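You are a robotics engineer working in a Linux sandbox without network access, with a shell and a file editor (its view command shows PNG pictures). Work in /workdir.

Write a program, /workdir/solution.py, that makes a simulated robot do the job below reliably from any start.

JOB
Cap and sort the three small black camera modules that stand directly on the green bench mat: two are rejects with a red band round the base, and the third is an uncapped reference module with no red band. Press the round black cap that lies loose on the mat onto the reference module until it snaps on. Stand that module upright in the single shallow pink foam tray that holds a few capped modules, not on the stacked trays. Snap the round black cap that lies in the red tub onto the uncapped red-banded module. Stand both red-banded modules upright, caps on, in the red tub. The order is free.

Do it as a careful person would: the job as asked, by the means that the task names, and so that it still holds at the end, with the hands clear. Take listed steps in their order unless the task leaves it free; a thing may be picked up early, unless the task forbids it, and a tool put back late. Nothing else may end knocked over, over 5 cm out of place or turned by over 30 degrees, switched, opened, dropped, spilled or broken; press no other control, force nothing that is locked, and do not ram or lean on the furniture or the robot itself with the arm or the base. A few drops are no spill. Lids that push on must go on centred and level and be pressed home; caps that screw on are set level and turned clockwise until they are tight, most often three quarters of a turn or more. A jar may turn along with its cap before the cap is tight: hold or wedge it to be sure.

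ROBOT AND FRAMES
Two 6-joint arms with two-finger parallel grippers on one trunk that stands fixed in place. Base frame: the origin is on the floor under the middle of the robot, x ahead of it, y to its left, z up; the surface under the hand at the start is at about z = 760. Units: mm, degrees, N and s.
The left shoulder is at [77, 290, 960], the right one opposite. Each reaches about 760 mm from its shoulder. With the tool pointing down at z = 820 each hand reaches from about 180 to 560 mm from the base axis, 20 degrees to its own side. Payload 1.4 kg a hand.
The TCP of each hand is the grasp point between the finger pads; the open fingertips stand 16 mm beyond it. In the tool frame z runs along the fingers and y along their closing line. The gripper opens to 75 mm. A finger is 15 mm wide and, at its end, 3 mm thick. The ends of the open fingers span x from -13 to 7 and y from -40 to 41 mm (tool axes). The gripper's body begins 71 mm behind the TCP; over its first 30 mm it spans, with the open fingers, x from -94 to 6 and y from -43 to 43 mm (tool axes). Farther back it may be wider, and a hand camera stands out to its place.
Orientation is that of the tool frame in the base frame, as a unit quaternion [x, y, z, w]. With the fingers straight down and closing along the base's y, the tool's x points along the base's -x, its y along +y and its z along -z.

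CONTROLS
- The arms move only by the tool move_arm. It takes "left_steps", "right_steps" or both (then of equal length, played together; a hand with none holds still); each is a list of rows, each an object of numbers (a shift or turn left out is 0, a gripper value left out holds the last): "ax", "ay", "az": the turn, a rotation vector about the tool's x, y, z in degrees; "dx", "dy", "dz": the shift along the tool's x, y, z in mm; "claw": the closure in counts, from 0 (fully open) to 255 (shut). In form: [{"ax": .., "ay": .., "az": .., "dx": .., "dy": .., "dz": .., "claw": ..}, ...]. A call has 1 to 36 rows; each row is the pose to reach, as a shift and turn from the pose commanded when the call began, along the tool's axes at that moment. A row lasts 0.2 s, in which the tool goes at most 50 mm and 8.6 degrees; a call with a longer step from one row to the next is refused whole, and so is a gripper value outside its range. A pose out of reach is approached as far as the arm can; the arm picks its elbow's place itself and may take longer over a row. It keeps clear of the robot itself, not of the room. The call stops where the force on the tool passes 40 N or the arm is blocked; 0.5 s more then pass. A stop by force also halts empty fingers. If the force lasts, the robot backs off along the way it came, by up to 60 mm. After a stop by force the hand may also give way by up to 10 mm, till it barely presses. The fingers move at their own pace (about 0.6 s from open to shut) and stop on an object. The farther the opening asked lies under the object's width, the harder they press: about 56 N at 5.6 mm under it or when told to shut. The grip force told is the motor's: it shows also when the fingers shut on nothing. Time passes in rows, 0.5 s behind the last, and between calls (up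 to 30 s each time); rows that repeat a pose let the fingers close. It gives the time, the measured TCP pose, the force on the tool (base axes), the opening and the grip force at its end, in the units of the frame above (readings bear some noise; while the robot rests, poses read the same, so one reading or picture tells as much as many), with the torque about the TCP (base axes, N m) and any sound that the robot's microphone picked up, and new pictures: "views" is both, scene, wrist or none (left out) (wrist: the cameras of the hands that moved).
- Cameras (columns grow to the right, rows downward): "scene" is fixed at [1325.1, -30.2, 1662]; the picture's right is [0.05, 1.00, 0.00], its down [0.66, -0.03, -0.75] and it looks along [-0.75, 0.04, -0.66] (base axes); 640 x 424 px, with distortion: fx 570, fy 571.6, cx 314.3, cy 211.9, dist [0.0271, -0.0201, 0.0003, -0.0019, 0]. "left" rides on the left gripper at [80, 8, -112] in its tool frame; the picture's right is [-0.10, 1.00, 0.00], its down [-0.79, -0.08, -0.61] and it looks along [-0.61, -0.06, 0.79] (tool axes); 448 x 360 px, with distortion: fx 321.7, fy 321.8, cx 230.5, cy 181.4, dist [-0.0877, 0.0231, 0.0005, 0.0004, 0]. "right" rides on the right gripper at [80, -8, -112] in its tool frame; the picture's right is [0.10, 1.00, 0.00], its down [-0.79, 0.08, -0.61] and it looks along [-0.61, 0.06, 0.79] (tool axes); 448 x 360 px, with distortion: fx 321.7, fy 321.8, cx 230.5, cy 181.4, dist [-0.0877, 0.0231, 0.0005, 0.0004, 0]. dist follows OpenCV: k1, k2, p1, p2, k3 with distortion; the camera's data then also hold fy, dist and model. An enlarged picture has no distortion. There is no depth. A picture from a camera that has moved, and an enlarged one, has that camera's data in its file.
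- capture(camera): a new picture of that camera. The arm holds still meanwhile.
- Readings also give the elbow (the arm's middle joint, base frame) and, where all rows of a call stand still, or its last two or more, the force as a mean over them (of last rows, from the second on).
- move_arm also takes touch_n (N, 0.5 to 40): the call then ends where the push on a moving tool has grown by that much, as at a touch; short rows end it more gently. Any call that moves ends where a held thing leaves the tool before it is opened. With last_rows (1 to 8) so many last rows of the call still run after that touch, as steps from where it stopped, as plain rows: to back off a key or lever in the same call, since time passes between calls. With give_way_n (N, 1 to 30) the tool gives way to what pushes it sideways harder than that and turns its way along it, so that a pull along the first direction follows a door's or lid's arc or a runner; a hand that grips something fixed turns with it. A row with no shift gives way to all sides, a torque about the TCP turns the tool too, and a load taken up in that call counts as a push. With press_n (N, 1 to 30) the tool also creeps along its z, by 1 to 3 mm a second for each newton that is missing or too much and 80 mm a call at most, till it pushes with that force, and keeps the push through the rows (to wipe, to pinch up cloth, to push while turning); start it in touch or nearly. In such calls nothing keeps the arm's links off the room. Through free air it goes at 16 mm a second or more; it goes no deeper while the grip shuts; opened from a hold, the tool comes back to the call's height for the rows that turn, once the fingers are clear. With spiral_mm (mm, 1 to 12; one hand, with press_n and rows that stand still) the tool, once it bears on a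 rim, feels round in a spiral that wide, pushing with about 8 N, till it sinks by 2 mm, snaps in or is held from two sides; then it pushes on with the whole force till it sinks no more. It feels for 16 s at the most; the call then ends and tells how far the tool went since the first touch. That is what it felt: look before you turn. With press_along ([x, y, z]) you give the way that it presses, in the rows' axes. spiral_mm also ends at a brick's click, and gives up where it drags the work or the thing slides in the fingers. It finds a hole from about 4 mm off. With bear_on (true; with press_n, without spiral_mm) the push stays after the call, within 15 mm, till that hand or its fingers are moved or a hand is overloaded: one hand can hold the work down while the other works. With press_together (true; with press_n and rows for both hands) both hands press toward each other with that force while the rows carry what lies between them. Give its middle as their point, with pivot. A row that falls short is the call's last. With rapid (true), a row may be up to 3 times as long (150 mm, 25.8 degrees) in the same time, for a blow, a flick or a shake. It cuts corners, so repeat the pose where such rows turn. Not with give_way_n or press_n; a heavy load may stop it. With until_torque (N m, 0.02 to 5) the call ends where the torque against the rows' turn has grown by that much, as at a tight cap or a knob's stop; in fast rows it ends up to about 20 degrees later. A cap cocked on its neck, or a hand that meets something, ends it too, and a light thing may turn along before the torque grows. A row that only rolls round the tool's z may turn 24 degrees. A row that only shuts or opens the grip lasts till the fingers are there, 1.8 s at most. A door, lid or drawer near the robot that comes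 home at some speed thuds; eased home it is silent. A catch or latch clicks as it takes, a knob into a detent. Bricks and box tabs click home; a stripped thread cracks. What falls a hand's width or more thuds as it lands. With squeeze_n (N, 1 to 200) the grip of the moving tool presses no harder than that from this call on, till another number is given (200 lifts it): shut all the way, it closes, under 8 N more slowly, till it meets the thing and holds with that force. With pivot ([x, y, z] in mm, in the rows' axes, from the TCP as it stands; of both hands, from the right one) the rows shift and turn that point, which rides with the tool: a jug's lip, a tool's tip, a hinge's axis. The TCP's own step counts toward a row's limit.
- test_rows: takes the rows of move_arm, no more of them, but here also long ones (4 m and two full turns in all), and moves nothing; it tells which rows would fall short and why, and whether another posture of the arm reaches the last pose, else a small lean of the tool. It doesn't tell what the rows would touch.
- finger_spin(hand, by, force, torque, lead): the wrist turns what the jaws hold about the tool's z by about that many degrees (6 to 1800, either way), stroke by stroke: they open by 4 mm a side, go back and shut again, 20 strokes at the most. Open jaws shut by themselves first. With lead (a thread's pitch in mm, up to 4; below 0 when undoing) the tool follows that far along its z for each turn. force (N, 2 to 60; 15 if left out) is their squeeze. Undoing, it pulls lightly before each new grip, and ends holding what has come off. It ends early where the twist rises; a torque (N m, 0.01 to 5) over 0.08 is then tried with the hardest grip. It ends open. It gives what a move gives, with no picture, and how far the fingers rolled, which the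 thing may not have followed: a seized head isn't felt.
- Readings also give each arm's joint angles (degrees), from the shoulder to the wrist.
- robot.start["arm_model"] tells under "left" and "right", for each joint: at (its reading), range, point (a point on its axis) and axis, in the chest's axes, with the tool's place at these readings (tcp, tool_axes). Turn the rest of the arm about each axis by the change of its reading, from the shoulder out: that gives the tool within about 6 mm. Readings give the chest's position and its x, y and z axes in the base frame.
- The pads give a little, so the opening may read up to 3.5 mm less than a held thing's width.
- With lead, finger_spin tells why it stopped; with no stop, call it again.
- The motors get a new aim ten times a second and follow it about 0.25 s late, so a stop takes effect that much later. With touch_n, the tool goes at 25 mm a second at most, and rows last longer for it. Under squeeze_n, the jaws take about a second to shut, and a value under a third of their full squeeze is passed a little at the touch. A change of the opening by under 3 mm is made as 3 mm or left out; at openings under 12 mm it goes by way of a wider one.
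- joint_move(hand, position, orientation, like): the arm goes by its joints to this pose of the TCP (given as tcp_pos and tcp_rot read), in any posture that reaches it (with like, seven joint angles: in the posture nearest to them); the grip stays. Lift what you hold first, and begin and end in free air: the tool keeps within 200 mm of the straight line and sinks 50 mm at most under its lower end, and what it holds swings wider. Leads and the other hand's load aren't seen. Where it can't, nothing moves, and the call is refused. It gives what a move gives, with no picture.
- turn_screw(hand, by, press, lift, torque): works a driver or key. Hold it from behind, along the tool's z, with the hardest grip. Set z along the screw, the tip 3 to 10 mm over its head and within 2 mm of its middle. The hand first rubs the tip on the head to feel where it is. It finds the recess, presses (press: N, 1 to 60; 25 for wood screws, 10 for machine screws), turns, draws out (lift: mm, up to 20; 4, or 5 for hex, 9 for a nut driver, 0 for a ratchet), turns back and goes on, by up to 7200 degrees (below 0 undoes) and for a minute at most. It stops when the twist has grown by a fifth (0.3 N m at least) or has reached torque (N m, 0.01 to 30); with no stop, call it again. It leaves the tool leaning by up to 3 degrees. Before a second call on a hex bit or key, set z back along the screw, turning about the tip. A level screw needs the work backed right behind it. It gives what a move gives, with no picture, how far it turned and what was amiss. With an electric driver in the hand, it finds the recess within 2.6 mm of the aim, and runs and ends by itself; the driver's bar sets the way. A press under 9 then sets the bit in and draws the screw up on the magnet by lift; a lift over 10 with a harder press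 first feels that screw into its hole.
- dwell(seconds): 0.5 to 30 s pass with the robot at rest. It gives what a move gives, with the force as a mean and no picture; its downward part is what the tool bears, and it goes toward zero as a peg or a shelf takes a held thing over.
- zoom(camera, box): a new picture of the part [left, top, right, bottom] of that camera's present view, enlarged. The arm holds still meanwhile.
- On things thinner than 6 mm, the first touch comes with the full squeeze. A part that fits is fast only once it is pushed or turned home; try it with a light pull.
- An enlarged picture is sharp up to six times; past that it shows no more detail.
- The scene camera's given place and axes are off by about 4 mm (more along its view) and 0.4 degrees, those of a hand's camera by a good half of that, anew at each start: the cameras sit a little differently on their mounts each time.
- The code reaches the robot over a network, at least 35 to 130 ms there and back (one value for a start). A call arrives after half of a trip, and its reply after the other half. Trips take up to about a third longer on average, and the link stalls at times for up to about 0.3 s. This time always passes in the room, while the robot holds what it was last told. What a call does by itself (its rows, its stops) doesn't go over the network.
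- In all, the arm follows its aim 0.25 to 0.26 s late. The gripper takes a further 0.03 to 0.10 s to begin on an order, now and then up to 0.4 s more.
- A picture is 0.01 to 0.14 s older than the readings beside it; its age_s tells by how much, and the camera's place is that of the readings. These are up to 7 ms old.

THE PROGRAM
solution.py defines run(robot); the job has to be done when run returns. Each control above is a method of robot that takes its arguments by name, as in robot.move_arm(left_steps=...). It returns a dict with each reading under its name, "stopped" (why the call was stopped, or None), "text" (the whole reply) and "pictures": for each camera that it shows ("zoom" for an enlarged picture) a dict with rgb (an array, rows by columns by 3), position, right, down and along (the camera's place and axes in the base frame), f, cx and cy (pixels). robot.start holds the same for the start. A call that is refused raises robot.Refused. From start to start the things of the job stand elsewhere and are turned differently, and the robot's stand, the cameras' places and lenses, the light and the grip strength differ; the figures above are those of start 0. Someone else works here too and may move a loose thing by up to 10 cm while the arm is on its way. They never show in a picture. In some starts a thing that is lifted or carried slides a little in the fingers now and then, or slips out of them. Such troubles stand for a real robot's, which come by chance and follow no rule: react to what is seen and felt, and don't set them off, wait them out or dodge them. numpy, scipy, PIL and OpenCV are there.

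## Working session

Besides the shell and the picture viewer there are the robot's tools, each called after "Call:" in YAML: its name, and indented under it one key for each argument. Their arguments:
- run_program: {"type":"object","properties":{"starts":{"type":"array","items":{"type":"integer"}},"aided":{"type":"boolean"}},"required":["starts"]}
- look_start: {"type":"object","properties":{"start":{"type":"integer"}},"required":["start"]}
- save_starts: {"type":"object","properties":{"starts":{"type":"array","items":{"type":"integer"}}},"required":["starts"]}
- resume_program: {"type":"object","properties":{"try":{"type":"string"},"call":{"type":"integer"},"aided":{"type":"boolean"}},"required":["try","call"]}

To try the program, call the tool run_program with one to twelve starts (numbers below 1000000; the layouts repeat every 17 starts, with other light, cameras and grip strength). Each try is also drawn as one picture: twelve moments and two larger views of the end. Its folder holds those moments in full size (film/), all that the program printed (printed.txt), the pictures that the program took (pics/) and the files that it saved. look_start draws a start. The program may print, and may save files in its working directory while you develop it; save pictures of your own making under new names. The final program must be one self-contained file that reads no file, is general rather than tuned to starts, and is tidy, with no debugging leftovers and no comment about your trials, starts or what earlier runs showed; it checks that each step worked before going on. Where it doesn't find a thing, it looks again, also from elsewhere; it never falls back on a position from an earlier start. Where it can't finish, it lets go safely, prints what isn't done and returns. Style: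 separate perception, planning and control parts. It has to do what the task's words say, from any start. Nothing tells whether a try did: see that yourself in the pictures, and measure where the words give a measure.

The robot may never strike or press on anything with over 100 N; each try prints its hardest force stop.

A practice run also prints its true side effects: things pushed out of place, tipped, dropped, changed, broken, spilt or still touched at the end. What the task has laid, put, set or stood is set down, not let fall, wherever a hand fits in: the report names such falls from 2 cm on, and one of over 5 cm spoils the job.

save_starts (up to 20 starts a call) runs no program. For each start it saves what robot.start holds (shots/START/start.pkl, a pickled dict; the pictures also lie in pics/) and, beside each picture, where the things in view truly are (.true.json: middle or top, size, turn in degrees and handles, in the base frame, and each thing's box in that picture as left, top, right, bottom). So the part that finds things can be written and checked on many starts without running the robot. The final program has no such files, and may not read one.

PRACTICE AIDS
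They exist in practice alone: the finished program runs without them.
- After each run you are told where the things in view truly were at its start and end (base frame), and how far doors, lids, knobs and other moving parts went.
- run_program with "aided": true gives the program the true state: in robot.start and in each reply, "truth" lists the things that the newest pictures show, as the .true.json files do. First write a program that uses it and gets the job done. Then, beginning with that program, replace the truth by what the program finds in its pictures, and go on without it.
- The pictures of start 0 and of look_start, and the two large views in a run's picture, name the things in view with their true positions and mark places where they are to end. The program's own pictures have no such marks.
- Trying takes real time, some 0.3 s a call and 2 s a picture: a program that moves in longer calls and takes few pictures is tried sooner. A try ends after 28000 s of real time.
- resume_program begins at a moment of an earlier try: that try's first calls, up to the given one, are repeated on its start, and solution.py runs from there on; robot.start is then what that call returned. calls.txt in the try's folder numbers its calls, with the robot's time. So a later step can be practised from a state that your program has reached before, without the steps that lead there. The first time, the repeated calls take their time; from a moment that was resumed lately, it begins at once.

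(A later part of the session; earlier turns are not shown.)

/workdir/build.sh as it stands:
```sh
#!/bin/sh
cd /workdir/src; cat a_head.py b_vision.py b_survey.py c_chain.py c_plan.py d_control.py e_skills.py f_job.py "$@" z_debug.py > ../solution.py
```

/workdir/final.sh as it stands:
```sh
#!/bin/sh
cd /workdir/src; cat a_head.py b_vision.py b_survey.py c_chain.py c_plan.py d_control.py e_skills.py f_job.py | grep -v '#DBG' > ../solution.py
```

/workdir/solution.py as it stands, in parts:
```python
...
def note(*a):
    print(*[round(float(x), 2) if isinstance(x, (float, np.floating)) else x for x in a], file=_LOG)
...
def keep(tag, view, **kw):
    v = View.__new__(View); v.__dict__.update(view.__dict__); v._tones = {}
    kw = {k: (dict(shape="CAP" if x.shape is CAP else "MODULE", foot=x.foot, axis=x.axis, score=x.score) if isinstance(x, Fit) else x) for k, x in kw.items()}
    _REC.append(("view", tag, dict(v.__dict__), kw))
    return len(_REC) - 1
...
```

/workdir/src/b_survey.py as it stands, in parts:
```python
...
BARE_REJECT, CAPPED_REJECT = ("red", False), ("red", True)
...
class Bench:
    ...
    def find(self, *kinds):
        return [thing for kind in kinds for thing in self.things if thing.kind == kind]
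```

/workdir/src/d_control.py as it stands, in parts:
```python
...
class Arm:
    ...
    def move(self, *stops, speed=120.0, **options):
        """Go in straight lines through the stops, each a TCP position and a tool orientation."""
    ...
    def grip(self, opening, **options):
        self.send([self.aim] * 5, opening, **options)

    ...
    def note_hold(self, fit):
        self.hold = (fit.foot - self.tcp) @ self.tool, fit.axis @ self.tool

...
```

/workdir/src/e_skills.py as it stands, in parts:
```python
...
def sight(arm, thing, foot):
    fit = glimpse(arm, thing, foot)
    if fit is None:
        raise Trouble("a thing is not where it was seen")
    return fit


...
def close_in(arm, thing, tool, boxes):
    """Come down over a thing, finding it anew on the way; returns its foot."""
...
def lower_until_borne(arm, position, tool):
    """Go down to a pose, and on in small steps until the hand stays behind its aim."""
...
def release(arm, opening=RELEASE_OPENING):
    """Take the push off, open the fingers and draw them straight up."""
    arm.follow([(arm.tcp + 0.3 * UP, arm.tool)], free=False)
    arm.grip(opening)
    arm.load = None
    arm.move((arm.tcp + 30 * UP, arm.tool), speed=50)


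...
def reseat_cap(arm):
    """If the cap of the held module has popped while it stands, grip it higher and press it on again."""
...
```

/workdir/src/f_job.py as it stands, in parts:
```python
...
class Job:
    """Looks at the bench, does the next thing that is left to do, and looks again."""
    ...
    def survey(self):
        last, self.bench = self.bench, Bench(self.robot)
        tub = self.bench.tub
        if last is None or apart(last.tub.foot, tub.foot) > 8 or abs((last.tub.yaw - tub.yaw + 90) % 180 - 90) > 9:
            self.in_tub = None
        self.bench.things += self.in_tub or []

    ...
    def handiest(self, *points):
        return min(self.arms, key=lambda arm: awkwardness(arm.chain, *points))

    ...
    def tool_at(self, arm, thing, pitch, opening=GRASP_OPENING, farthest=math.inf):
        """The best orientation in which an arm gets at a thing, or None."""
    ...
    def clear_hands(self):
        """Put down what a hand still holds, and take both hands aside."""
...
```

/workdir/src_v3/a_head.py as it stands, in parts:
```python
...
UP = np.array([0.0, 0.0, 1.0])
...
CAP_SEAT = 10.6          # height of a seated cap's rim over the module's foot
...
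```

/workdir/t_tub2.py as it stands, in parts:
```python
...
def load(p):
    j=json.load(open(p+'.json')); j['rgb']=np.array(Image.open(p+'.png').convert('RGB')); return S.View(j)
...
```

Call:
resume_program:
  try: "runs/023_start2017"
  call: 214

```text
start 2017: the program ran to its end; ended at 242 s after 193 calls; force stops 0; side effects: none; picture: runs/025_start2017/film.png
truly, at the start (base frame, mm): reference module middle [257.0, 50.0, 770.0], turned -102.0 degrees; foam work tray top [650.0, 99.0, 768.0], turned -90.0 degrees; red-banded reject module middle [231.0, -75.0, 770.0], turned 120.0 degrees; reject tub top [295.0, -250.0, 763.0], turned -81.0 degrees; red-banded reject module middle [300.0, -100.0, 770.0], turned -90.0 degrees; round cap middle [300.0, -100.0, 777.0], turned -90.0 degrees; round cap middle [360.0, 150.0, 766.0], turned -90.0 degrees; round cap middle [295.0, -250.0, 770.0], turned -81.0 degrees; reject tub middle [295.0, -250.0, 777.0], turned -81.0 degrees; round cap middle [507.0, -51.0, 785.0], turned 80.0 degrees; round cap middle [514.0, -16.0, 785.0], turned -150.0 degrees; camera module middle [507.0, -51.0, 778.0], turned 80.0 degrees; camera module middle [514.0, -16.0, 778.0], turned -150.0 degrees; round cap middle [548.0, -8.0, 785.0], turned -145.0 degrees; round cap middle [539.0, -53.0, 785.0], turned -140.0 degrees; camera module middle [548.0, -8.0, 778.0], turned -145.0 degrees
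truly, at the end (base frame, mm): reference module middle [652.0, 134.0, 778.0], turned -57.0 degrees; foam work tray top [650.0, 99.0, 768.0], turned -90.0 degrees; red-banded reject module middle [270.0, -258.0, 774.0], turned 74.0 degrees; reject tub top [295.0, -250.0, 763.0], turned -81.0 degrees; red-banded reject module middle [309.0, -249.0, 774.0], turned -119.0 degrees; round cap middle [270.0, -258.0, 781.0], turned -90.0 degrees; round cap middle [309.0, -249.0, 781.0], turned -119.0 degrees; reject tub middle [295.0, -250.0, 777.0], turned -81.0 degrees; oval cover middle [527.0, -450.0, 769.0], turned -109.0 degrees; oval cover middle [527.0, -481.0, 769.0], turned -73.0 degrees; oval cover middle [527.0, -515.0, 769.0], turned -66.0 degrees; oval cover middle [564.0, -449.0, 769.0], turned -98.0 degrees; cover dish middle [545.0, -500.0, 768.0], turned -90.0 degrees; oval cover middle [564.0, -483.0, 769.0], turned -96.0 degrees; oval cover middle [527.0, -552.0, 769.0], turned -76.0 degrees; camera module middle [626.0, -304.0, 823.0], turned -93.0 degrees
left 0 []
right 0 []
0 [([266.0, -268.0, 764.0], ('red', True)), ([304.0, -255.0, 764.0], ('red', True))]
1 [([267.0, -268.0, 764.0], ('red', True)), ([304.0, -255.0, 764.0], ('red', True))]
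2 [([266.0, -268.0, 764.0], ('red', True)), ([304.0, -255.0, 764.0], ('red', True))]
```

```bash
cd /workdir; ./final.sh; python -c "import solution"; cp solution.py tmp/final_2.py; grep -c "DBG\|note(\|keep(" solution.py; python -c "print([n%17 for n in range(3003,3015)])"
```

```text
0
[11, 12, 13, 14, 15, 16, 0, 1, 2, 3, 4, 5]
```

Call:
run_program:
  starts: [3003,3004,3005,3006,3007,3008,3009,3010,3011,3012,3013,3014]

```text
start 3003: the program ran to its end; ended at 227 s after 236 calls; force stops 0; side effects: none; picture: runs/026_start3003/film.png
truly, at the start (base frame, mm): reference module middle [257.0, 50.0, 770.0], turned -102.0 degrees; foam work tray top [650.0, 99.0, 768.0], turned -90.0 degrees; red-banded reject module middle [231.0, -75.0, 770.0], turned 120.0 degrees; reject tub top [295.0, -250.0, 763.0], turned -81.0 degrees; red-banded reject module middle [300.0, -100.0, 770.0], turned -90.0 degrees; round cap middle [360.0, 150.0, 766.0], turned -90.0 degrees; round cap middle [300.0, -100.0, 777.0], turned -90.0 degrees; round cap middle [295.0, -250.0, 770.0], turned -81.0 degrees; reject tub middle [295.0, -250.0, 777.0], turned -81.0 degrees; round cap middle [514.0, -16.0, 785.0], turned -150.0 degrees; camera module middle [514.0, -16.0, 778.0], turned -150.0 degrees; round cap middle [507.0, -51.0, 785.0], turned 80.0 degrees; camera module middle [507.0, -51.0, 778.0], turned 80.0 degrees; round cap middle [548.0, -8.0, 785.0], turned -145.0 degrees; camera module middle [548.0, -8.0, 778.0], turned -145.0 degrees; round cap middle [539.0, -53.0, 785.0], turned -140.0 degrees
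truly, at the end (base frame, mm): reference module middle [649.0, 142.0, 778.0], turned -65.0 degrees; foam work tray top [650.0, 99.0, 768.0], turned -90.0 degrees; red-banded reject module middle [273.0, -257.0, 774.0], turned 79.0 degrees; reject tub top [295.0, -250.0, 763.0], turned -81.0 degrees; red-banded reject module middle [309.0, -253.0, 774.0], turned -120.0 degrees; round cap middle [273.0, -257.0, 781.0], turned -81.0 degrees; round cap middle [310.0, -252.0, 781.0], turned -124.0 degrees; reject tub middle [295.0, -250.0, 777.0], turned -81.0 degrees; oval cover middle [527.0, -450.0, 769.0], turned -109.0 degrees; oval cover middle [527.0, -481.0, 769.0], turned -73.0 degrees; oval cover middle [527.0, -515.0, 769.0], turned -66.0 degrees; oval cover middle [564.0, -449.0, 769.0], turned -98.0 degrees; cover dish middle [545.0, -500.0, 768.0], turned -90.0 degrees; oval cover middle [564.0, -483.0, 769.0], turned -96.0 degrees; oval cover middle [527.0, -552.0, 769.0], turned -76.0 degrees; camera module middle [626.0, -304.0, 823.0], turned -93.0 degrees
Done: the reference module stands in the foam tray and both rejects in the red tub.

start 3004: the program ran to its end; ended at 234 s after 232 calls; force stops 0; side effects: none; picture: runs/026_start3004/film.png
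truly, at the start (base frame, mm): reference module middle [327.0, 98.0, 770.0], turned -118.0 degrees; foam work tray top [650.0, 149.0, 768.0], turned -90.0 degrees; red-banded reject module middle [381.0, -25.0, 770.0], turned -28.0 degrees; reject tub top [306.0, -191.0, 763.0], turned -152.0 degrees; red-banded reject module middle [300.0, -50.0, 770.0], turned -90.0 degrees; round cap middle [360.0, 200.0, 766.0], turned -90.0 degrees; round cap middle [300.0, -50.0, 777.0], turned -90.0 degrees; round cap middle [306.0, -191.0, 770.0], turned -152.0 degrees; reject tub middle [306.0, -191.0, 777.0], turned -152.0 degrees; round cap middle [514.0, 34.0, 785.0], turned -150.0 degrees; camera module middle [514.0, 34.0, 778.0], turned -150.0 degrees; round cap middle [507.0, -1.0, 785.0], turned 80.0 degrees; camera module middle [507.0, -1.0, 778.0], turned 80.0 degrees; round cap middle [548.0, 42.0, 785.0], turned -145.0 degrees; camera module middle [548.0, 42.0, 778.0], turned -145.0 degrees; round cap middle [539.0, -3.0, 785.0], turned -140.0 degrees
truly, at the end (base frame, mm): reference module middle [651.0, 188.0, 778.0], turned -91.0 degrees; foam work tray top [650.0, 149.0, 768.0], turned -90.0 degrees; red-banded reject module middle [294.0, -169.0, 774.0], turned -122.0 degrees; reject tub top [306.0, -191.0, 763.0], turned -152.0 degrees; red-banded reject module middle [311.0, -204.0, 774.0], turned 171.0 degrees; round cap middle [311.0, -204.0, 781.0], turned 171.0 degrees; reject tub middle [306.0, -191.0, 777.0], turned -152.0 degrees; round cap middle [294.0, -169.0, 781.0], turned 129.0 degrees; oval cover middle [527.0, -400.0, 769.0], turned -109.0 degrees; oval cover middle [527.0, -431.0, 769.0], turned -73.0 degrees; oval cover middle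 [527.0, -465.0, 769.0], turned -66.0 degrees; cover dish middle [545.0, -450.0, 768.0], turned -90.0 degrees; oval cover middle [564.0, -399.0, 769.0], turned -98.0 degrees; oval cover middle [527.0, -502.0, 769.0], turned -76.0 degrees; oval cover middle [564.0, -433.0, 769.0], turned -96.0 degrees; oval cover middle [564.0, -469.0, 769.0], turned -83.0 degrees
Done: the reference module stands in the foam tray and both rejects in the red tub.

start 3005: the program ran to its end; ended at 218 s after 244 calls; force stops 0; side effects: none; picture: runs/026_start3005/film.png
truly, at the start (base frame, mm): reference module middle [268.0, 86.0, 770.0], turned 85.0 degrees; foam work tray top [650.0, 99.0, 768.0], turned -90.0 degrees; red-banded reject module middle [305.0, -150.0, 770.0], turned -179.0 degrees; reject tub top [324.0, -256.0, 763.0], turned 4.0 degrees; red-banded reject module middle [300.0, -100.0, 770.0], turned -90.0 degrees; round cap middle [360.0, 150.0, 766.0], turned -90.0 degrees; round cap middle [300.0, -100.0, 777.0], turned -90.0 degrees; round cap middle [324.0, -256.0, 770.0], turned 4.0 degrees; reject tub middle [324.0, -256.0, 777.0], turned 4.0 degrees; round cap middle [514.0, -16.0, 785.0], turned -150.0 degrees; camera module middle [514.0, -16.0, 778.0], turned -150.0 degrees; round cap middle [507.0, -51.0, 785.0], turned 80.0 degrees; camera module middle [507.0, -51.0, 778.0], turned 80.0 degrees; round cap middle [548.0, -8.0, 785.0], turned -145.0 degrees; camera module middle [548.0, -8.0, 778.0], turned -145.0 degrees; round cap middle [539.0, -53.0, 785.0], turned -140.0 degrees
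truly, at the end (base frame, mm): reference module middle [650.0, 132.0, 778.0], turned 119.0 degrees; foam work tray top [650.0, 99.0, 768.0], turned -90.0 degrees; red-banded reject module middle [328.0, -280.0, 774.0], turned -110.0 degrees; reject tub top [324.0, -256.0, 763.0], turned 4.0 degrees; red-banded reject module middle [324.0, -245.0, 774.0], turned -37.0 degrees; round cap middle [328.0, -280.0, 781.0], turned 82.0 degrees; round cap middle [324.0, -245.0, 781.0], turned -37.0 degrees; reject tub middle [324.0, -256.0, 777.0], turned 4.0 degrees; oval cover middle [527.0, -450.0, 769.0], turned -109.0 degrees; oval cover middle [527.0, -481.0, 769.0], turned -73.0 degrees; oval cover middle [527.0, -515.0, 769.0], turned -66.0 degrees; oval cover middle [564.0, -449.0, 769.0], turned -98.0 degrees; cover dish middle [545.0, -500.0, 768.0], turned -90.0 degrees; oval cover middle [564.0, -483.0, 769.0], turned -96.0 degrees; oval cover middle [527.0, -552.0, 769.0], turned -76.0 degrees; camera module middle [626.0, -304.0, 823.0], turned -93.0 degrees
Done: the reference module stands in the foam tray and both rejects in the red tub.

start 3006: the program ran to its end; ended at 219 s after 238 calls; force stops 0; side effects: none; picture: runs/026_start3006/film.png
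truly, at the start (base frame, mm): reference module middle [277.0, 150.0, 770.0], turned -53.0 degrees; foam work tray top [650.0, 99.0, 768.0], turned -90.0 degrees; red-banded reject module middle [239.0, -73.0, 770.0], turned 16.0 degrees; reject tub top [386.0, -232.0, 763.0], turned -28.0 degrees; red-banded reject module middle [300.0, -100.0, 770.0], turned -90.0 degrees; round cap middle [360.0, 150.0, 766.0], turned -90.0 degrees; round cap middle [300.0, -100.0, 777.0], turned -90.0 degrees; round cap middle [386.0, -232.0, 770.0], turned -28.0 degrees; reject tub middle [386.0, -232.0, 777.0], turned -28.0 degrees; round cap middle [514.0, -16.0, 785.0], turned -150.0 degrees; camera module middle [514.0, -16.0, 778.0], turned -150.0 degrees; round cap middle [507.0, -51.0, 785.0], turned 80.0 degrees; camera module middle [507.0, -51.0, 778.0], turned 80.0 degrees; round cap middle [548.0, -8.0, 785.0], turned -145.0 degrees; camera module middle [548.0, -8.0, 778.0], turned -145.0 degrees; round cap middle [539.0, -53.0, 785.0], turned -140.0 degrees
truly, at the end (base frame, mm): reference module middle [646.0, 131.0, 778.0], turned -34.0 degrees; foam work tray top [650.0, 99.0, 768.0], turned -90.0 degrees; red-banded reject module middle [377.0, -255.0, 774.0], turned 20.0 degrees; reject tub top [386.0, -232.0, 763.0], turned -28.0 degrees; red-banded reject module middle [390.0, -221.0, 774.0], turned -71.0 degrees; round cap middle [377.0, -255.0, 781.0], turned -39.0 degrees; reject tub middle [386.0, -232.0, 777.0], turned -28.0 degrees; round cap middle [390.0, -221.0, 781.0], turned -71.0 degrees; oval cover middle [527.0, -450.0, 769.0], turned -109.0 degrees; oval cover middle [527.0, -481.0, 769.0], turned -73.0 degrees; oval cover middle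 [527.0, -515.0, 769.0], turned -66.0 degrees; oval cover middle [564.0, -449.0, 769.0], turned -98.0 degrees; cover dish middle [545.0, -500.0, 768.0], turned -90.0 degrees; oval cover middle [564.0, -483.0, 769.0], turned -96.0 degrees; oval cover middle [527.0, -552.0, 769.0], turned -76.0 degrees; camera module middle [626.0, -304.0, 823.0], turned -93.0 degrees
Done: the reference module stands in the foam tray and both rejects in the red tub.

start 3007: the program ran to its end; ended at 248 s after 408 calls; force stops 0; side effects: none; picture: runs/026_start3007/film.png
truly, at the start (base frame, mm): reference module middle [257.0, 122.0, 770.0], turned 173.0 degrees; foam work tray top [689.0, 176.0, 768.0], turned 91.0 degrees; red-banded reject module middle [374.0, 153.0, 770.0], turned 2.0 degrees; reject tub top [279.0, -191.0, 763.0], turned -130.0 degrees; red-banded reject module middle [300.0, -50.0, 770.0], turned -90.0 degrees; round cap middle [360.0, 200.0, 766.0], turned -90.0 degrees; round cap middle [465.0, 285.0, 785.0], turned 116.0 degrees; round cap middle [300.0, -50.0, 777.0], turned -90.0 degrees; round cap middle [465.0, 311.0, 785.0], turned -29.0 degrees; camera module middle [465.0, 285.0, 778.0], turned 116.0 degrees; round cap middle [491.0, 307.0, 785.0], turned 31.0 degrees; round cap middle [481.0, 332.0, 785.0], turned -4.0 degrees; round cap middle [499.0, 180.0, 785.0], turned -19.0 degrees; oval cover middle [498.0, 243.0, 773.0], turned 99.0 degrees; round cap middle [279.0, -191.0, 770.0], turned -130.0 degrees; reject tub middle [279.0, -191.0, 777.0], turned -130.0 degrees
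truly, at the end (base frame, mm): reference module middle [655.0, 184.0, 778.0], turned -157.0 degrees; foam work tray top [689.0, 176.0, 768.0], turned 91.0 degrees; red-banded reject module middle [258.0, -177.0, 774.0], turned -110.0 degrees; reject tub top [279.0, -191.0, 763.0], turned -130.0 degrees; red-banded reject module middle [291.0, -199.0, 774.0], turned -165.0 degrees; round cap middle [291.0, -199.0, 781.0], turned -165.0 degrees; round cap middle [258.0, -177.0, 781.0], turned 151.0 degrees; reject tub middle [279.0, -191.0, 777.0], turned -130.0 degrees; round cap middle [465.0, 311.0, 785.0], turned -29.0 degrees; round cap middle [465.0, 285.0, 785.0], turned 116.0 degrees; camera module middle [465.0, 285.0, 778.0], turned 116.0 degrees; round cap middle [481.0, 332.0, 785.0], turned -4.0 degrees; round cap middle [491.0, 306.0, 785.0], turned 31.0 degrees; camera module middle [491.0, 306.0, 778.0], turned 31.0 degrees; round cap middle [511.0, 332.0, 785.0], turned -39.0 degrees; oval cover middle [498.0, 243.0, 773.0], turned 99.0 degrees
Done: the reference module stands in the foam tray and both rejects in the red tub.

start 3008: the program ran to its end; ended at 234 s after 253 calls; force stops 0; side effects: none; picture: runs/026_start3008/film.png
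truly, at the start (base frame, mm): reference module middle [372.0, -44.0, 770.0], turned 26.0 degrees; foam work tray top [650.0, 99.0, 768.0], turned -90.0 degrees; red-banded reject module middle [261.0, 60.0, 770.0], turned -158.0 degrees; reject tub top [382.0, -217.0, 763.0], turned 92.0 degrees; red-banded reject module middle [300.0, -100.0, 770.0], turned -90.0 degrees; round cap middle [300.0, -100.0, 777.0], turned -90.0 degrees; round cap middle [360.0, 150.0, 766.0], turned -90.0 degrees; round cap middle [382.0, -217.0, 770.0], turned 92.0 degrees; reject tub middle [382.0, -217.0, 777.0], turned 92.0 degrees; round cap middle [507.0, -51.0, 785.0], turned 80.0 degrees; camera module middle [507.0, -51.0, 778.0], turned 80.0 degrees; round cap middle [514.0, -16.0, 785.0], turned -150.0 degrees; camera module middle [514.0, -16.0, 778.0], turned -150.0 degrees; round cap middle [539.0, -53.0, 785.0], turned -140.0 degrees; camera module middle [539.0, -53.0, 778.0], turned -140.0 degrees; round cap middle [548.0, -8.0, 785.0], turned -145.0 degrees
truly, at the end (base frame, mm): reference module middle [647.0, 143.0, 778.0], turned 59.0 degrees; foam work tray top [650.0, 99.0, 768.0], turned -90.0 degrees; red-banded reject module middle [356.0, -220.0, 774.0], turned 149.0 degrees; reject tub top [382.0, -217.0, 763.0], turned 92.0 degrees; red-banded reject module middle [394.0, -220.0, 774.0], turned -124.0 degrees; round cap middle [356.0, -220.0, 781.0], turned 100.0 degrees; round cap middle [394.0, -220.0, 781.0], turned -124.0 degrees; reject tub middle [382.0, -217.0, 777.0], turned 92.0 degrees; oval cover middle [527.0, -450.0, 769.0], turned -109.0 degrees; oval cover middle [527.0, -481.0, 769.0], turned -73.0 degrees; oval cover middle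 [527.0, -515.0, 769.0], turned -66.0 degrees; oval cover middle [564.0, -449.0, 769.0], turned -98.0 degrees; cover dish middle [545.0, -500.0, 768.0], turned -90.0 degrees; oval cover middle [564.0, -483.0, 769.0], turned -96.0 degrees; oval cover middle [527.0, -552.0, 769.0], turned -76.0 degrees; camera module middle [626.0, -304.0, 823.0], turned -93.0 degrees
Done: the reference module stands in the foam tray and both rejects in the red tub.

start 3009: the program ran to its end; ended at 230 s after 252 calls; force stops 0; side effects: none; picture: runs/026_start3009/film.png
truly, at the start (base frame, mm): reference module middle [267.0, 84.0, 770.0], turned 11.0 degrees; foam work tray top [650.0, 99.0, 768.0], turned -90.0 degrees; red-banded reject module middle [376.0, -73.0, 770.0], turned -65.0 degrees; reject tub top [305.0, -185.0, 763.0], turned -81.0 degrees; red-banded reject module middle [300.0, -100.0, 770.0], turned -90.0 degrees; round cap middle [360.0, 150.0, 766.0], turned -90.0 degrees; round cap middle [305.0, -185.0, 770.0], turned -81.0 degrees; round cap middle [300.0, -100.0, 777.0], turned -90.0 degrees; reject tub middle [305.0, -185.0, 777.0], turned -81.0 degrees; round cap middle [514.0, -16.0, 785.0], turned -150.0 degrees; camera module middle [514.0, -16.0, 778.0], turned -150.0 degrees; round cap middle [548.0, -8.0, 785.0], turned -145.0 degrees; round cap middle [507.0, -51.0, 785.0], turned 80.0 degrees; camera module middle [548.0, -8.0, 778.0], turned -145.0 degrees; camera module middle [507.0, -51.0, 778.0], turned 80.0 degrees; round cap middle [539.0, -53.0, 785.0], turned -140.0 degrees
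truly, at the end (base frame, mm): reference module middle [655.0, 139.0, 778.0], turned 41.0 degrees; foam work tray top [650.0, 99.0, 768.0], turned -90.0 degrees; red-banded reject module middle [280.0, -186.0, 774.0], turned -77.0 degrees; reject tub top [305.0, -185.0, 763.0], turned -81.0 degrees; red-banded reject module middle [317.0, -186.0, 774.0], turned -122.0 degrees; round cap middle [280.0, -186.0, 781.0], turned -62.0 degrees; round cap middle [317.0, -186.0, 781.0], turned -122.0 degrees; reject tub middle [305.0, -185.0, 777.0], turned -81.0 degrees; oval cover middle [527.0, -450.0, 769.0], turned -109.0 degrees; oval cover middle [527.0, -481.0, 769.0], turned -73.0 degrees; oval cover middle [527.0, -515.0, 769.0], turned -66.0 degrees; oval cover middle [564.0, -449.0, 769.0], turned -98.0 degrees; cover dish middle [545.0, -500.0, 768.0], turned -90.0 degrees; oval cover middle [564.0, -483.0, 769.0], turned -96.0 degrees; oval cover middle [527.0, -552.0, 769.0], turned -76.0 degrees; camera module middle [626.0, -304.0, 823.0], turned -93.0 degrees
Done: the reference module stands in the foam tray and both rejects in the red tub.

start 3010: the program ran to its end; ended at 230 s after 245 calls; force stops 0; side effects: none; picture: runs/026_start3010/film.png
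truly, at the start (base frame, mm): reference module middle [273.0, 91.0, 770.0], turned -166.0 degrees; foam work tray top [692.0, 108.0, 768.0], turned 93.0 degrees; red-banded reject module middle [379.0, -53.0, 770.0], turned -48.0 degrees; reject tub top [385.0, -256.0, 763.0], turned -150.0 degrees; red-banded reject module middle [300.0, -100.0, 770.0], turned -90.0 degrees; round cap middle [300.0, -100.0, 777.0], turned -90.0 degrees; round cap middle [360.0, 150.0, 766.0], turned -90.0 degrees; round cap middle [480.0, -61.0, 785.0], turned -7.0 degrees; round cap middle [385.0, -256.0, 770.0], turned -150.0 degrees; reject tub middle [385.0, -256.0, 777.0], turned -150.0 degrees; camera module middle [480.0, -61.0, 778.0], turned -7.0 degrees; round cap middle [507.0, -64.0, 785.0], turned 13.0 degrees; camera module middle [507.0, -64.0, 778.0], turned 13.0 degrees; round cap middle [466.0, 211.0, 785.0], turned 118.0 degrees; round cap middle [533.0, -61.0, 785.0], turned -17.0 degrees; camera module middle [466.0, 211.0, 778.0], turned 118.0 degrees
truly, at the end (base frame, mm): reference module middle [648.0, 123.0, 778.0], turned -137.0 degrees; foam work tray top [693.0, 108.0, 768.0], turned 93.0 degrees; red-banded reject module middle [373.0, -234.0, 774.0], turned -135.0 degrees; reject tub top [385.0, -256.0, 763.0], turned -150.0 degrees; red-banded reject module middle [392.0, -268.0, 774.0], turned 174.0 degrees; round cap middle [373.0, -234.0, 781.0], turned 130.0 degrees; round cap middle [392.0, -268.0, 781.0], turned 174.0 degrees; reject tub middle [385.0, -256.0, 777.0], turned -150.0 degrees; round cap middle [465.0, 238.0, 785.0], turned -27.0 degrees; round cap middle [481.0, 259.0, 785.0], turned -2.0 degrees; round cap middle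 [466.0, 211.0, 785.0], turned 118.0 degrees; camera module middle [481.0, 259.0, 778.0], turned -2.0 degrees; camera module middle [466.0, 211.0, 778.0], turned 118.0 degrees; round cap middle [491.0, 234.0, 785.0], turned 33.0 degrees; camera module middle [491.0, 234.0, 778.0], turned 33.0 degrees; round cap middle [511.0, 260.0, 785.0], turned -37.0 degrees
Done: the reference module stands in the foam tray and both rejects in the red tub.

start 3011: the program ran to its end; ended at 238 s after 414 calls; force stops 0; side effects: none; picture: runs/026_start3011/film.png
truly, at the start (base frame, mm): reference module middle [325.0, -110.0, 770.0], turned 179.0 degrees; foam work tray top [641.0, 67.0, 768.0], turned -87.0 degrees; red-banded reject module middle [349.0, -29.0, 770.0], turned -38.0 degrees; reject tub top [305.0, -307.0, 763.0], turned 95.0 degrees; red-banded reject module middle [300.0, -150.0, 770.0], turned -90.0 degrees; round cap middle [305.0, -307.0, 770.0], turned 95.0 degrees; reject tub middle [305.0, -307.0, 777.0], turned 95.0 degrees; round cap middle [300.0, -150.0, 777.0], turned -90.0 degrees; round cap middle [360.0, 100.0, 766.0], turned -90.0 degrees; round cap middle [506.0, -90.0, 785.0], turned 83.0 degrees; camera module middle [506.0, -90.0, 778.0], turned 83.0 degrees; round cap middle [511.0, -55.0, 785.0], turned -147.0 degrees; camera module middle [511.0, -55.0, 778.0], turned -147.0 degrees; round cap middle [538.0, -91.0, 785.0], turned -137.0 degrees; camera module middle [538.0, -91.0, 778.0], turned -137.0 degrees; round cap middle [544.0, -45.0, 785.0], turned -142.0 degrees
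truly, at the end (base frame, mm): reference module middle [627.0, 83.0, 778.0], turned -138.0 degrees; foam work tray top [641.0, 67.0, 768.0], turned -87.0 degrees; red-banded reject module middle [279.0, -311.0, 774.0], turned -81.0 degrees; reject tub top [305.0, -307.0, 763.0], turned 95.0 degrees; red-banded reject module middle [317.0, -305.0, 774.0], turned -122.0 degrees; round cap middle [279.0, -311.0, 781.0], turned 89.0 degrees; round cap middle [317.0, -305.0, 781.0], turned -122.0 degrees; reject tub middle [305.0, -307.0, 777.0], turned 95.0 degrees; oval cover middle [527.0, -500.0, 769.0], turned -109.0 degrees; oval cover middle [527.0, -531.0, 769.0], turned -73.0 degrees; round cap middle [506.0, -90.0, 785.0], turned 83.0 degrees; camera module middle [506.0, -90.0, 778.0], turned 83.0 degrees; oval cover middle [564.0, -499.0, 769.0], turned -98.0 degrees; oval cover middle [527.0, -565.0, 769.0], turned -66.0 degrees; camera module middle [627.0, -320.0, 823.0], turned -87.0 degrees; camera module middle [626.0, -354.0, 823.0], turned -93.0 degrees
Done: the reference module stands in the foam tray and both rejects in the red tub.

start 3012: the program ran to its end; ended at 250 s after 254 calls; force stops 0; side effects: none; picture: runs/026_start3012/film.png
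truly, at the start (base frame, mm): reference module middle [283.0, -23.0, 770.0], turned -170.0 degrees; foam work tray top [700.0, 49.0, 768.0], turned -90.0 degrees; red-banded reject module middle [423.0, -175.0, 770.0], turned 143.0 degrees; reject tub top [432.0, -269.0, 763.0], turned 85.0 degrees; red-banded reject module middle [350.0, -150.0, 770.0], turned -90.0 degrees; round cap middle [410.0, 100.0, 766.0], turned -90.0 degrees; round cap middle [350.0, -150.0, 777.0], turned -90.0 degrees; round cap middle [432.0, -269.0, 770.0], turned 85.0 degrees; reject tub middle [432.0, -269.0, 777.0], turned 85.0 degrees; round cap middle [557.0, -101.0, 785.0], turned 80.0 degrees; camera module middle [557.0, -101.0, 778.0], turned 80.0 degrees; round cap middle [564.0, -66.0, 785.0], turned -150.0 degrees; camera module middle [564.0, -66.0, 778.0], turned -150.0 degrees; round cap middle [589.0, -103.0, 785.0], turned -140.0 degrees; camera module middle [589.0, -103.0, 778.0], turned -140.0 degrees; round cap middle [598.0, -58.0, 785.0], turned -145.0 degrees
truly, at the end (base frame, mm): reference module middle [646.0, 118.0, 778.0], turned -126.0 degrees; foam work tray top [700.0, 49.0, 768.0], turned -90.0 degrees; red-banded reject module middle [406.0, -267.0, 774.0], turned 128.0 degrees; reject tub top [432.0, -269.0, 763.0], turned 85.0 degrees; red-banded reject module middle [444.0, -270.0, 774.0], turned -122.0 degrees; round cap middle [406.0, -267.0, 781.0], turned 99.0 degrees; reject tub middle [432.0, -269.0, 777.0], turned 85.0 degrees; round cap middle [444.0, -270.0, 781.0], turned -122.0 degrees; oval cover middle [577.0, -500.0, 769.0], turned -109.0 degrees; round cap middle [557.0, -101.0, 785.0], turned 80.0 degrees; camera module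 middle [557.0, -101.0, 778.0], turned 80.0 degrees; oval cover middle [577.0, -531.0, 769.0], turned -73.0 degrees; oval cover middle [577.0, -565.0, 769.0], turned -66.0 degrees; oval cover middle [614.0, -499.0, 769.0], turned -98.0 degrees
Done: the reference module stands in the foam tray and both rejects in the red tub.

start 3013: the program ran to its end; ended at 251 s after 261 calls; force stops 0; side effects: none; picture: runs/026_start3013/film.png
truly, at the start (base frame, mm): reference module middle [239.0, -7.0, 770.0], turned 80.0 degrees; foam work tray top [601.0, 127.0, 768.0], turned -92.0 degrees; red-banded reject module middle [316.0, 43.0, 770.0], turned 163.0 degrees; reject tub top [339.0, -226.0, 763.0], turned 143.0 degrees; red-banded reject module middle [300.0, -100.0, 770.0], turned -90.0 degrees; round cap middle [339.0, -226.0, 770.0], turned 143.0 degrees; reject tub middle [339.0, -226.0, 777.0], turned 143.0 degrees; round cap middle [300.0, -100.0, 777.0], turned -90.0 degrees; round cap middle [360.0, 150.0, 766.0], turned -90.0 degrees; round cap middle [452.0, -17.0, 785.0], turned 78.0 degrees; round cap middle [460.0, 17.0, 785.0], turned -152.0 degrees; camera module middle [452.0, -17.0, 778.0], turned 78.0 degrees; camera module middle [460.0, 17.0, 778.0], turned -152.0 degrees; round cap middle [484.0, -21.0, 785.0], turned -142.0 degrees; camera module middle [484.0, -21.0, 778.0], turned -142.0 degrees; round cap middle [494.0, 24.0, 785.0], turned -147.0 degrees
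truly, at the end (base frame, mm): reference module middle [626.0, 117.0, 778.0], turned 123.0 degrees; foam work tray top [601.0, 127.0, 768.0], turned -92.0 degrees; red-banded reject module middle [324.0, -246.0, 774.0], turned 153.0 degrees; reject tub top [339.0, -226.0, 763.0], turned 143.0 degrees; red-banded reject module middle [348.0, -217.0, 774.0], turned -85.0 degrees; round cap middle [324.0, -246.0, 781.0], turned 134.0 degrees; reject tub middle [339.0, -226.0, 777.0], turned 143.0 degrees; round cap middle [348.0, -217.0, 781.0], turned -85.0 degrees; oval cover middle [527.0, -450.0, 769.0], turned -109.0 degrees; oval cover middle [527.0, -481.0, 769.0], turned -73.0 degrees; oval cover middle [527.0, -515.0, 769.0], turned -66.0 degrees; oval cover middle [564.0, -449.0, 769.0], turned -98.0 degrees; cover dish middle [545.0, -500.0, 768.0], turned -90.0 degrees; oval cover middle [564.0, -483.0, 769.0], turned -96.0 degrees; oval cover middle [527.0, -552.0, 769.0], turned -76.0 degrees; round cap middle [452.0, -17.0, 785.0], turned 78.0 degrees
Done: the reference module stands in the foam tray and both rejects in the red tub.

start 3014: the program ran to its end; ended at 248 s after 405 calls; force stops 0; side effects: none; picture: runs/026_start3014/film.png
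truly, at the start (base frame, mm): reference module middle [364.0, 20.0, 770.0], turned 140.0 degrees; foam work tray top [694.0, 113.0, 768.0], turned -93.0 degrees; red-banded reject module middle [371.0, 88.0, 770.0], turned 51.0 degrees; reject tub top [361.0, -204.0, 763.0], turned 33.0 degrees; red-banded reject module middle [300.0, -100.0, 770.0], turned -90.0 degrees; round cap middle [360.0, 150.0, 766.0], turned -90.0 degrees; round cap middle [300.0, -100.0, 777.0], turned -90.0 degrees; round cap middle [361.0, -204.0, 770.0], turned 33.0 degrees; reject tub middle [361.0, -204.0, 777.0], turned 33.0 degrees; round cap middle [552.0, 5.0, 785.0], turned -153.0 degrees; camera module middle [552.0, 5.0, 778.0], turned -153.0 degrees; round cap middle [544.0, -30.0, 785.0], turned 77.0 degrees; round cap middle [587.0, 11.0, 785.0], turned -148.0 degrees; camera module middle [544.0, -30.0, 778.0], turned 77.0 degrees; camera module middle [587.0, 11.0, 778.0], turned -148.0 degrees; round cap middle [575.0, -33.0, 785.0], turned -143.0 degrees
truly, at the end (base frame, mm): reference module middle [643.0, 168.0, 778.0], turned 170.0 degrees; foam work tray top [694.0, 113.0, 768.0], turned -93.0 degrees; red-banded reject module middle [343.0, -184.0, 774.0], turned -67.0 degrees; reject tub top [361.0, -204.0, 763.0], turned 33.0 degrees; red-banded reject module middle [369.0, -218.0, 774.0], turned -176.0 degrees; round cap middle [369.0, -218.0, 781.0], turned -176.0 degrees; round cap middle [343.0, -184.0, 781.0], turned -47.0 degrees; reject tub middle [361.0, -204.0, 777.0], turned 33.0 degrees; oval cover middle [527.0, -450.0, 769.0], turned -109.0 degrees; oval cover middle [527.0, -481.0, 769.0], turned -73.0 degrees; oval cover middle [527.0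, -515.0, 769.0], turned -66.0 degrees; oval cover middle [564.0, -449.0, 769.0], turned -98.0 degrees; cover dish middle [545.0, -500.0, 768.0], turned -90.0 degrees; oval cover middle [564.0, -483.0, 769.0], turned -96.0 degrees; oval cover middle [527.0, -552.0, 769.0], turned -76.0 degrees; camera module middle [626.0, -304.0, 823.0], turned -93.0 degrees
Done: the reference module stands in the foam tray and both rejects in the red tub.
```

```bash
cd /workdir; for r in 026_start3003 026_start3004 022_start2010; do echo $r; tail -75 runs/$r/calls.txt | awk '{printf "%s@%s:%s ", $1,$2,substr($4,1,2)}'; echo; done; ls runs/026_start3003/pics | grep png | tail -32 | tr '\n' ' '
```

```text
026_start3003
162@159.2:mo 163@160.2:mo 164@161.3:mo 165@162.3:mo 166@163.3:mo 167@164.6:mo 168@164.7:zo 169@165.3:te 170@166.3:mo 171@168.5:mo 172@168.6:ca 173@170.2:mo 174@170.3:zo 175@170.4:zo 176@172.4:mo 177@172.5:zo 178@174.1:mo 179@174.8:mo 180@176.7:mo 181@177.9:mo 182@178.0:zo 183@180.0:mo 184@180.1:ca 185@181.9:zo 186@182.1:zo 187@182.5:zo 188@182.8:zo 189@184.8:mo 190@184.9:ca 191@185.5:zo 192@185.7:zo 193@186.2:te 194@188.2:mo 195@188.3:zo 196@188.7:zo 197@190.0:mo 198@190.1:zo 199@192.1:mo 200@192.2:zo 201@195.3:mo 202@197.1:mo 203@198.5:mo 204@200.3:mo 205@201.6:mo 206@201.7:zo 207@202.2:te 208@203.0:mo 209@205.0:mo 210@205.1:ca 211@206.8:mo 212@206.9:zo 213@207.1:zo 214@209.0:mo 215@209.1:zo 216@210.9:mo 217@211.7:mo 218@213.3:mo 219@214.5:mo 220@214.6:zo 221@216.6:mo 222@216.7:ca 223@218.6:zo 224@218.8:zo 225@219.1:zo 226@221.0:mo 227@221.1:ca 228@221.8:zo 229@221.9:zo 230@222.5:zo 231@224.6:mo 232@224.7:ca 233@226.7:zo 234@226.9:zo 235@227.2:zo 236@227.4:zo 
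026_start3004
158@156.6:mo 159@157.7:mo 160@158.7:mo 161@159.7:mo 162@160.8:mo 163@161.8:mo 164@162.9:mo 165@164.2:mo 166@165.4:mo 167@165.5:zo 168@166.0:te 169@166.8:mo 170@171.5:mo 171@171.7:ca 172@173.2:mo 173@173.4:zo 174@173.5:zo 175@175.5:mo 176@175.6:zo 177@177.3:mo 178@178.2:mo 179@180.0:mo 180@181.2:mo 181@181.3:zo 182@185.0:mo 183@185.1:ca 184@186.8:zo 185@187.1:zo 186@187.6:zo 187@187.8:zo 188@190.1:mo 189@190.2:ca 190@190.9:zo 191@191.1:zo 192@191.6:te 193@193.6:mo 194@193.7:zo 195@194.1:zo 196@195.7:mo 197@195.8:zo 198@198.0:mo 199@198.1:zo 200@201.1:mo 201@202.4:mo 202@202.5:zo 203@203.1:te 204@204.1:mo 205@208.9:mo 206@209.1:ca 207@211.0:mo 208@211.2:zo 209@211.3:zo 210@213.2:mo 211@213.4:zo 212@215.2:mo 213@216.0:mo 214@217.9:mo 215@219.1:mo 216@219.3:zo 217@223.0:mo 218@223.1:ca 219@225.0:zo 220@225.3:zo 221@225.6:zo 222@227.8:mo 223@227.9:ca 224@228.6:zo 225@228.7:zo 226@229.2:zo 227@231.4:mo 228@231.6:ca 229@233.5:zo 230@233.8:zo 231@234.1:zo 232@234.4:zo 
022_start2010
176@160.9:ca 177@162.3:mo 178@162.4:zo 179@162.4:zo 180@164.3:mo 181@164.4:zo 182@166.1:mo 183@167.0:mo 184@167.8:mo 185@169.5:mo 186@170.7:mo 187@170.8:zo 188@173.6:mo 189@173.7:ca 190@175.4:zo 191@175.6:zo 192@175.9:zo 193@176.0:zo 194@178.1:mo 195@178.2:ca 196@178.7:zo 197@178.7:zo 198@179.1:te 199@180.8:mo 200@180.9:zo 201@181.1:zo 202@182.4:mo 203@182.5:zo 204@184.4:mo 205@184.4:zo 206@187.3:mo 207@189.3:mo 208@190.6:mo 209@192.6:mo 210@193.6:mo 211@194.5:mo 212@195.5:mo 213@196.4:mo 214@197.4:mo 215@198.4:mo 216@199.3:mo 217@200.3:mo 218@201.4:mo 219@201.5:zo 220@201.9:te 221@202.6:mo 222@204.4:mo 223@204.5:ca 224@206.1:mo 225@206.2:zo 226@206.2:zo 227@208.1:mo 228@208.2:zo 229@209.9:mo 230@210.8:mo 231@211.6:mo 232@213.4:mo 233@214.5:mo 234@214.6:zo 235@217.7:mo 236@217.7:ca 237@219.7:zo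 238@219.8:zo 239@220.0:zo 240@222.1:mo 241@222.2:ca 242@222.7:zo 243@222.8:zo 244@223.1:zo 245@225.4:mo 246@225.4:ca 247@227.4:zo 248@227.6:zo 249@227.7:zo 250@227.9:zo 
206_zoom.png 208_scene.png 209_zoom.png 210_zoom.png 211_zoom.png 212_zoom.png 214_right.png 215_zoom.png 216_zoom.png 219_zoom.png 220_zoom.png 223_zoom.png 225_zoom.png 232_zoom.png 236_right.png 238_zoom.png 239_zoom.png 241_zoom.png 247_zoom.png 249_scene.png 250_zoom.png 251_zoom.png 252_zoom.png 254_right.png 255_zoom.png 256_zoom.png 257_zoom.png 259_scene.png 260_zoom.png 261_zoom.png 262_zoom.png 263_zoom.png 
```

```bash
cd /workdir; cat src/x_pop.py; python - <<'E'
import json
for r,ids in (('026_start3003',['223','225','232']),):
    for n in ids:
        j=json.load(open(f'runs/{r}/pics/{n}_zoom.json')); print(n, j.keys(), j['position'])
E
ls runs/022_start2010/pics | grep png | tail -28 | head -14 | tr '\n' ' '
```

```text
def heard(arm):
    return [w for l in arm.text.split("\n") if "heard" in l for w in l.replace(",", " ").split()[1:]]
def run(robot):
    job = Job(robot); job.clear_hands(); job.survey()
    thing = job.bench.find(CAPPED_REJECT)[0]
    arm = job.handiest(thing.foot)
    rng = np.random.default_rng(1)
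    tool = job.tool_at(arm, thing, 0)
    foot = close_in(arm, thing, tool, job.bench.boxes); z0 = foot[2]
    for k in range(24):
        tip = (8.5, 10, 11.5, 13)[k % 4]; sq = (200, 20)[k // 4 % 2]
        goal = np.r_[foot[:2], z0 + tip + 16] + rng.uniform(-1.5, 1.5) * tool[:, 1]
        arm.move((goal + 12 * UP, tool), (goal, tool), speed=40, free=False)
        arm.grip(0, squeeze_n=sq); h1 = heard(arm); w = arm.opening; real = arm.tcp[2] - 16 - z0; here = arm.tcp
        arm.move((arm.tcp + 12 * UP, arm.tool), speed=60); h2 = heard(arm)
        arm.move((here - 4 * UP, tool), speed=40, free=False); h3 = heard(arm)
        h4 = []
        if "pop" in h1 + h2 + h3 and (h1 + h2 + h3)[-1] == "pop":
            arm.grip(0, squeeze_n=200)
            for f in (8, 16, 24, 30):
                arm.follow([(here, tool)] * 2, free=False, force=-f * UP); h4 += heard(arm)
            arm.follow([(here, tool)] * 2, free=False); h4 += heard(arm)
        arm.follow([(arm.tcp + 0.3 * UP, arm.tool)], free=False); h5 = heard(arm)
        arm.grip(42, squeeze_n=200); h5 += heard(arm)
        note("EXP", k, "tip", real, "sq", sq, "w", w, h1, h2, h3, h4, h5)
        arm.move((arm.tcp + 25 * UP, arm.tool), speed=60)
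        foot = sight(arm, thing, foot).foot
223 dict_keys(['position', 'right', 'down', 'along', 'f', 'cx', 'cy', 'age_s']) [242.0, -150.3, 931.8]
225 dict_keys(['position', 'right', 'down', 'along', 'f', 'cx', 'cy', 'age_s']) [243.2, -148.8, 901.4]
232 dict_keys(['position', 'right', 'down', 'along', 'f', 'cx', 'cy', 'age_s']) [242.2, -149.8, 929.8]
216_zoom.png 217_zoom.png 219_right.png 220_zoom.png 221_zoom.png 224_zoom.png 225_zoom.png 227_zoom.png 230_zoom.png 245_zoom.png 249_right.png 252_zoom.png 253_zoom.png 255_zoom.png 
```

```bash
cd /workdir; cat > src/x_pop2.py <<'E'
def run(robot):
    job = Job(robot); job.clear_hands(); job.survey()
    thing = job.bench.find(CAPPED_REJECT)[0]
    arm = job.handiest(thing.foot)
    rng = np.random.default_rng(1)
    tool = job.tool_at(arm, thing, 0)
    foot = close_in(arm, thing, tool, job.bench.boxes); zs = []
    for k in range(36):
        tip = (0, 1.2, 2.4, 3.6)[k % 4]; side = (0, 3, -3)[k // 4 % 3]
        goal = foot + UP * (CAP_SEAT + tip + 16) + side * tool[:, 1]
        arm.move((goal + 12 * UP, tool), (goal, tool), speed=40, free=False)
        fit = sight(arm, thing, foot); foot = fit.foot
        miss = (arm.tcp - foot) @ tool; real = arm.tcp[2] - 16 - foot[2] - CAP_SEAT
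        arm.note_hold(fit); arm.load, arm.sound = thing, None
        before = arm.tcp
        arm.grip(0, squeeze_n=25); s1 = arm.sound; w = arm.opening; here = arm.tcp; arm.hold[0][1] = 0
        reseat_cap(arm); arm.sound = None
        arm.move((arm.tcp + 14 * UP, arm.tool), speed=60); s2 = arm.sound; w2 = arm.opening
        lower_until_borne(arm, here, tool); s3 = arm.sound
        reseat_cap(arm); release(arm, 42); s4 = arm.sound
        note("EXP", k, "tip %.1f x %.1f y %.1f" % (real, miss[0], miss[1]), "shift", (here - before).round(1), "w", w, w2, s1, s2, s3, s4)
        foot = sight(arm, thing, foot).foot
E
./build.sh x_pop2.py
```

```text
(no output)
```

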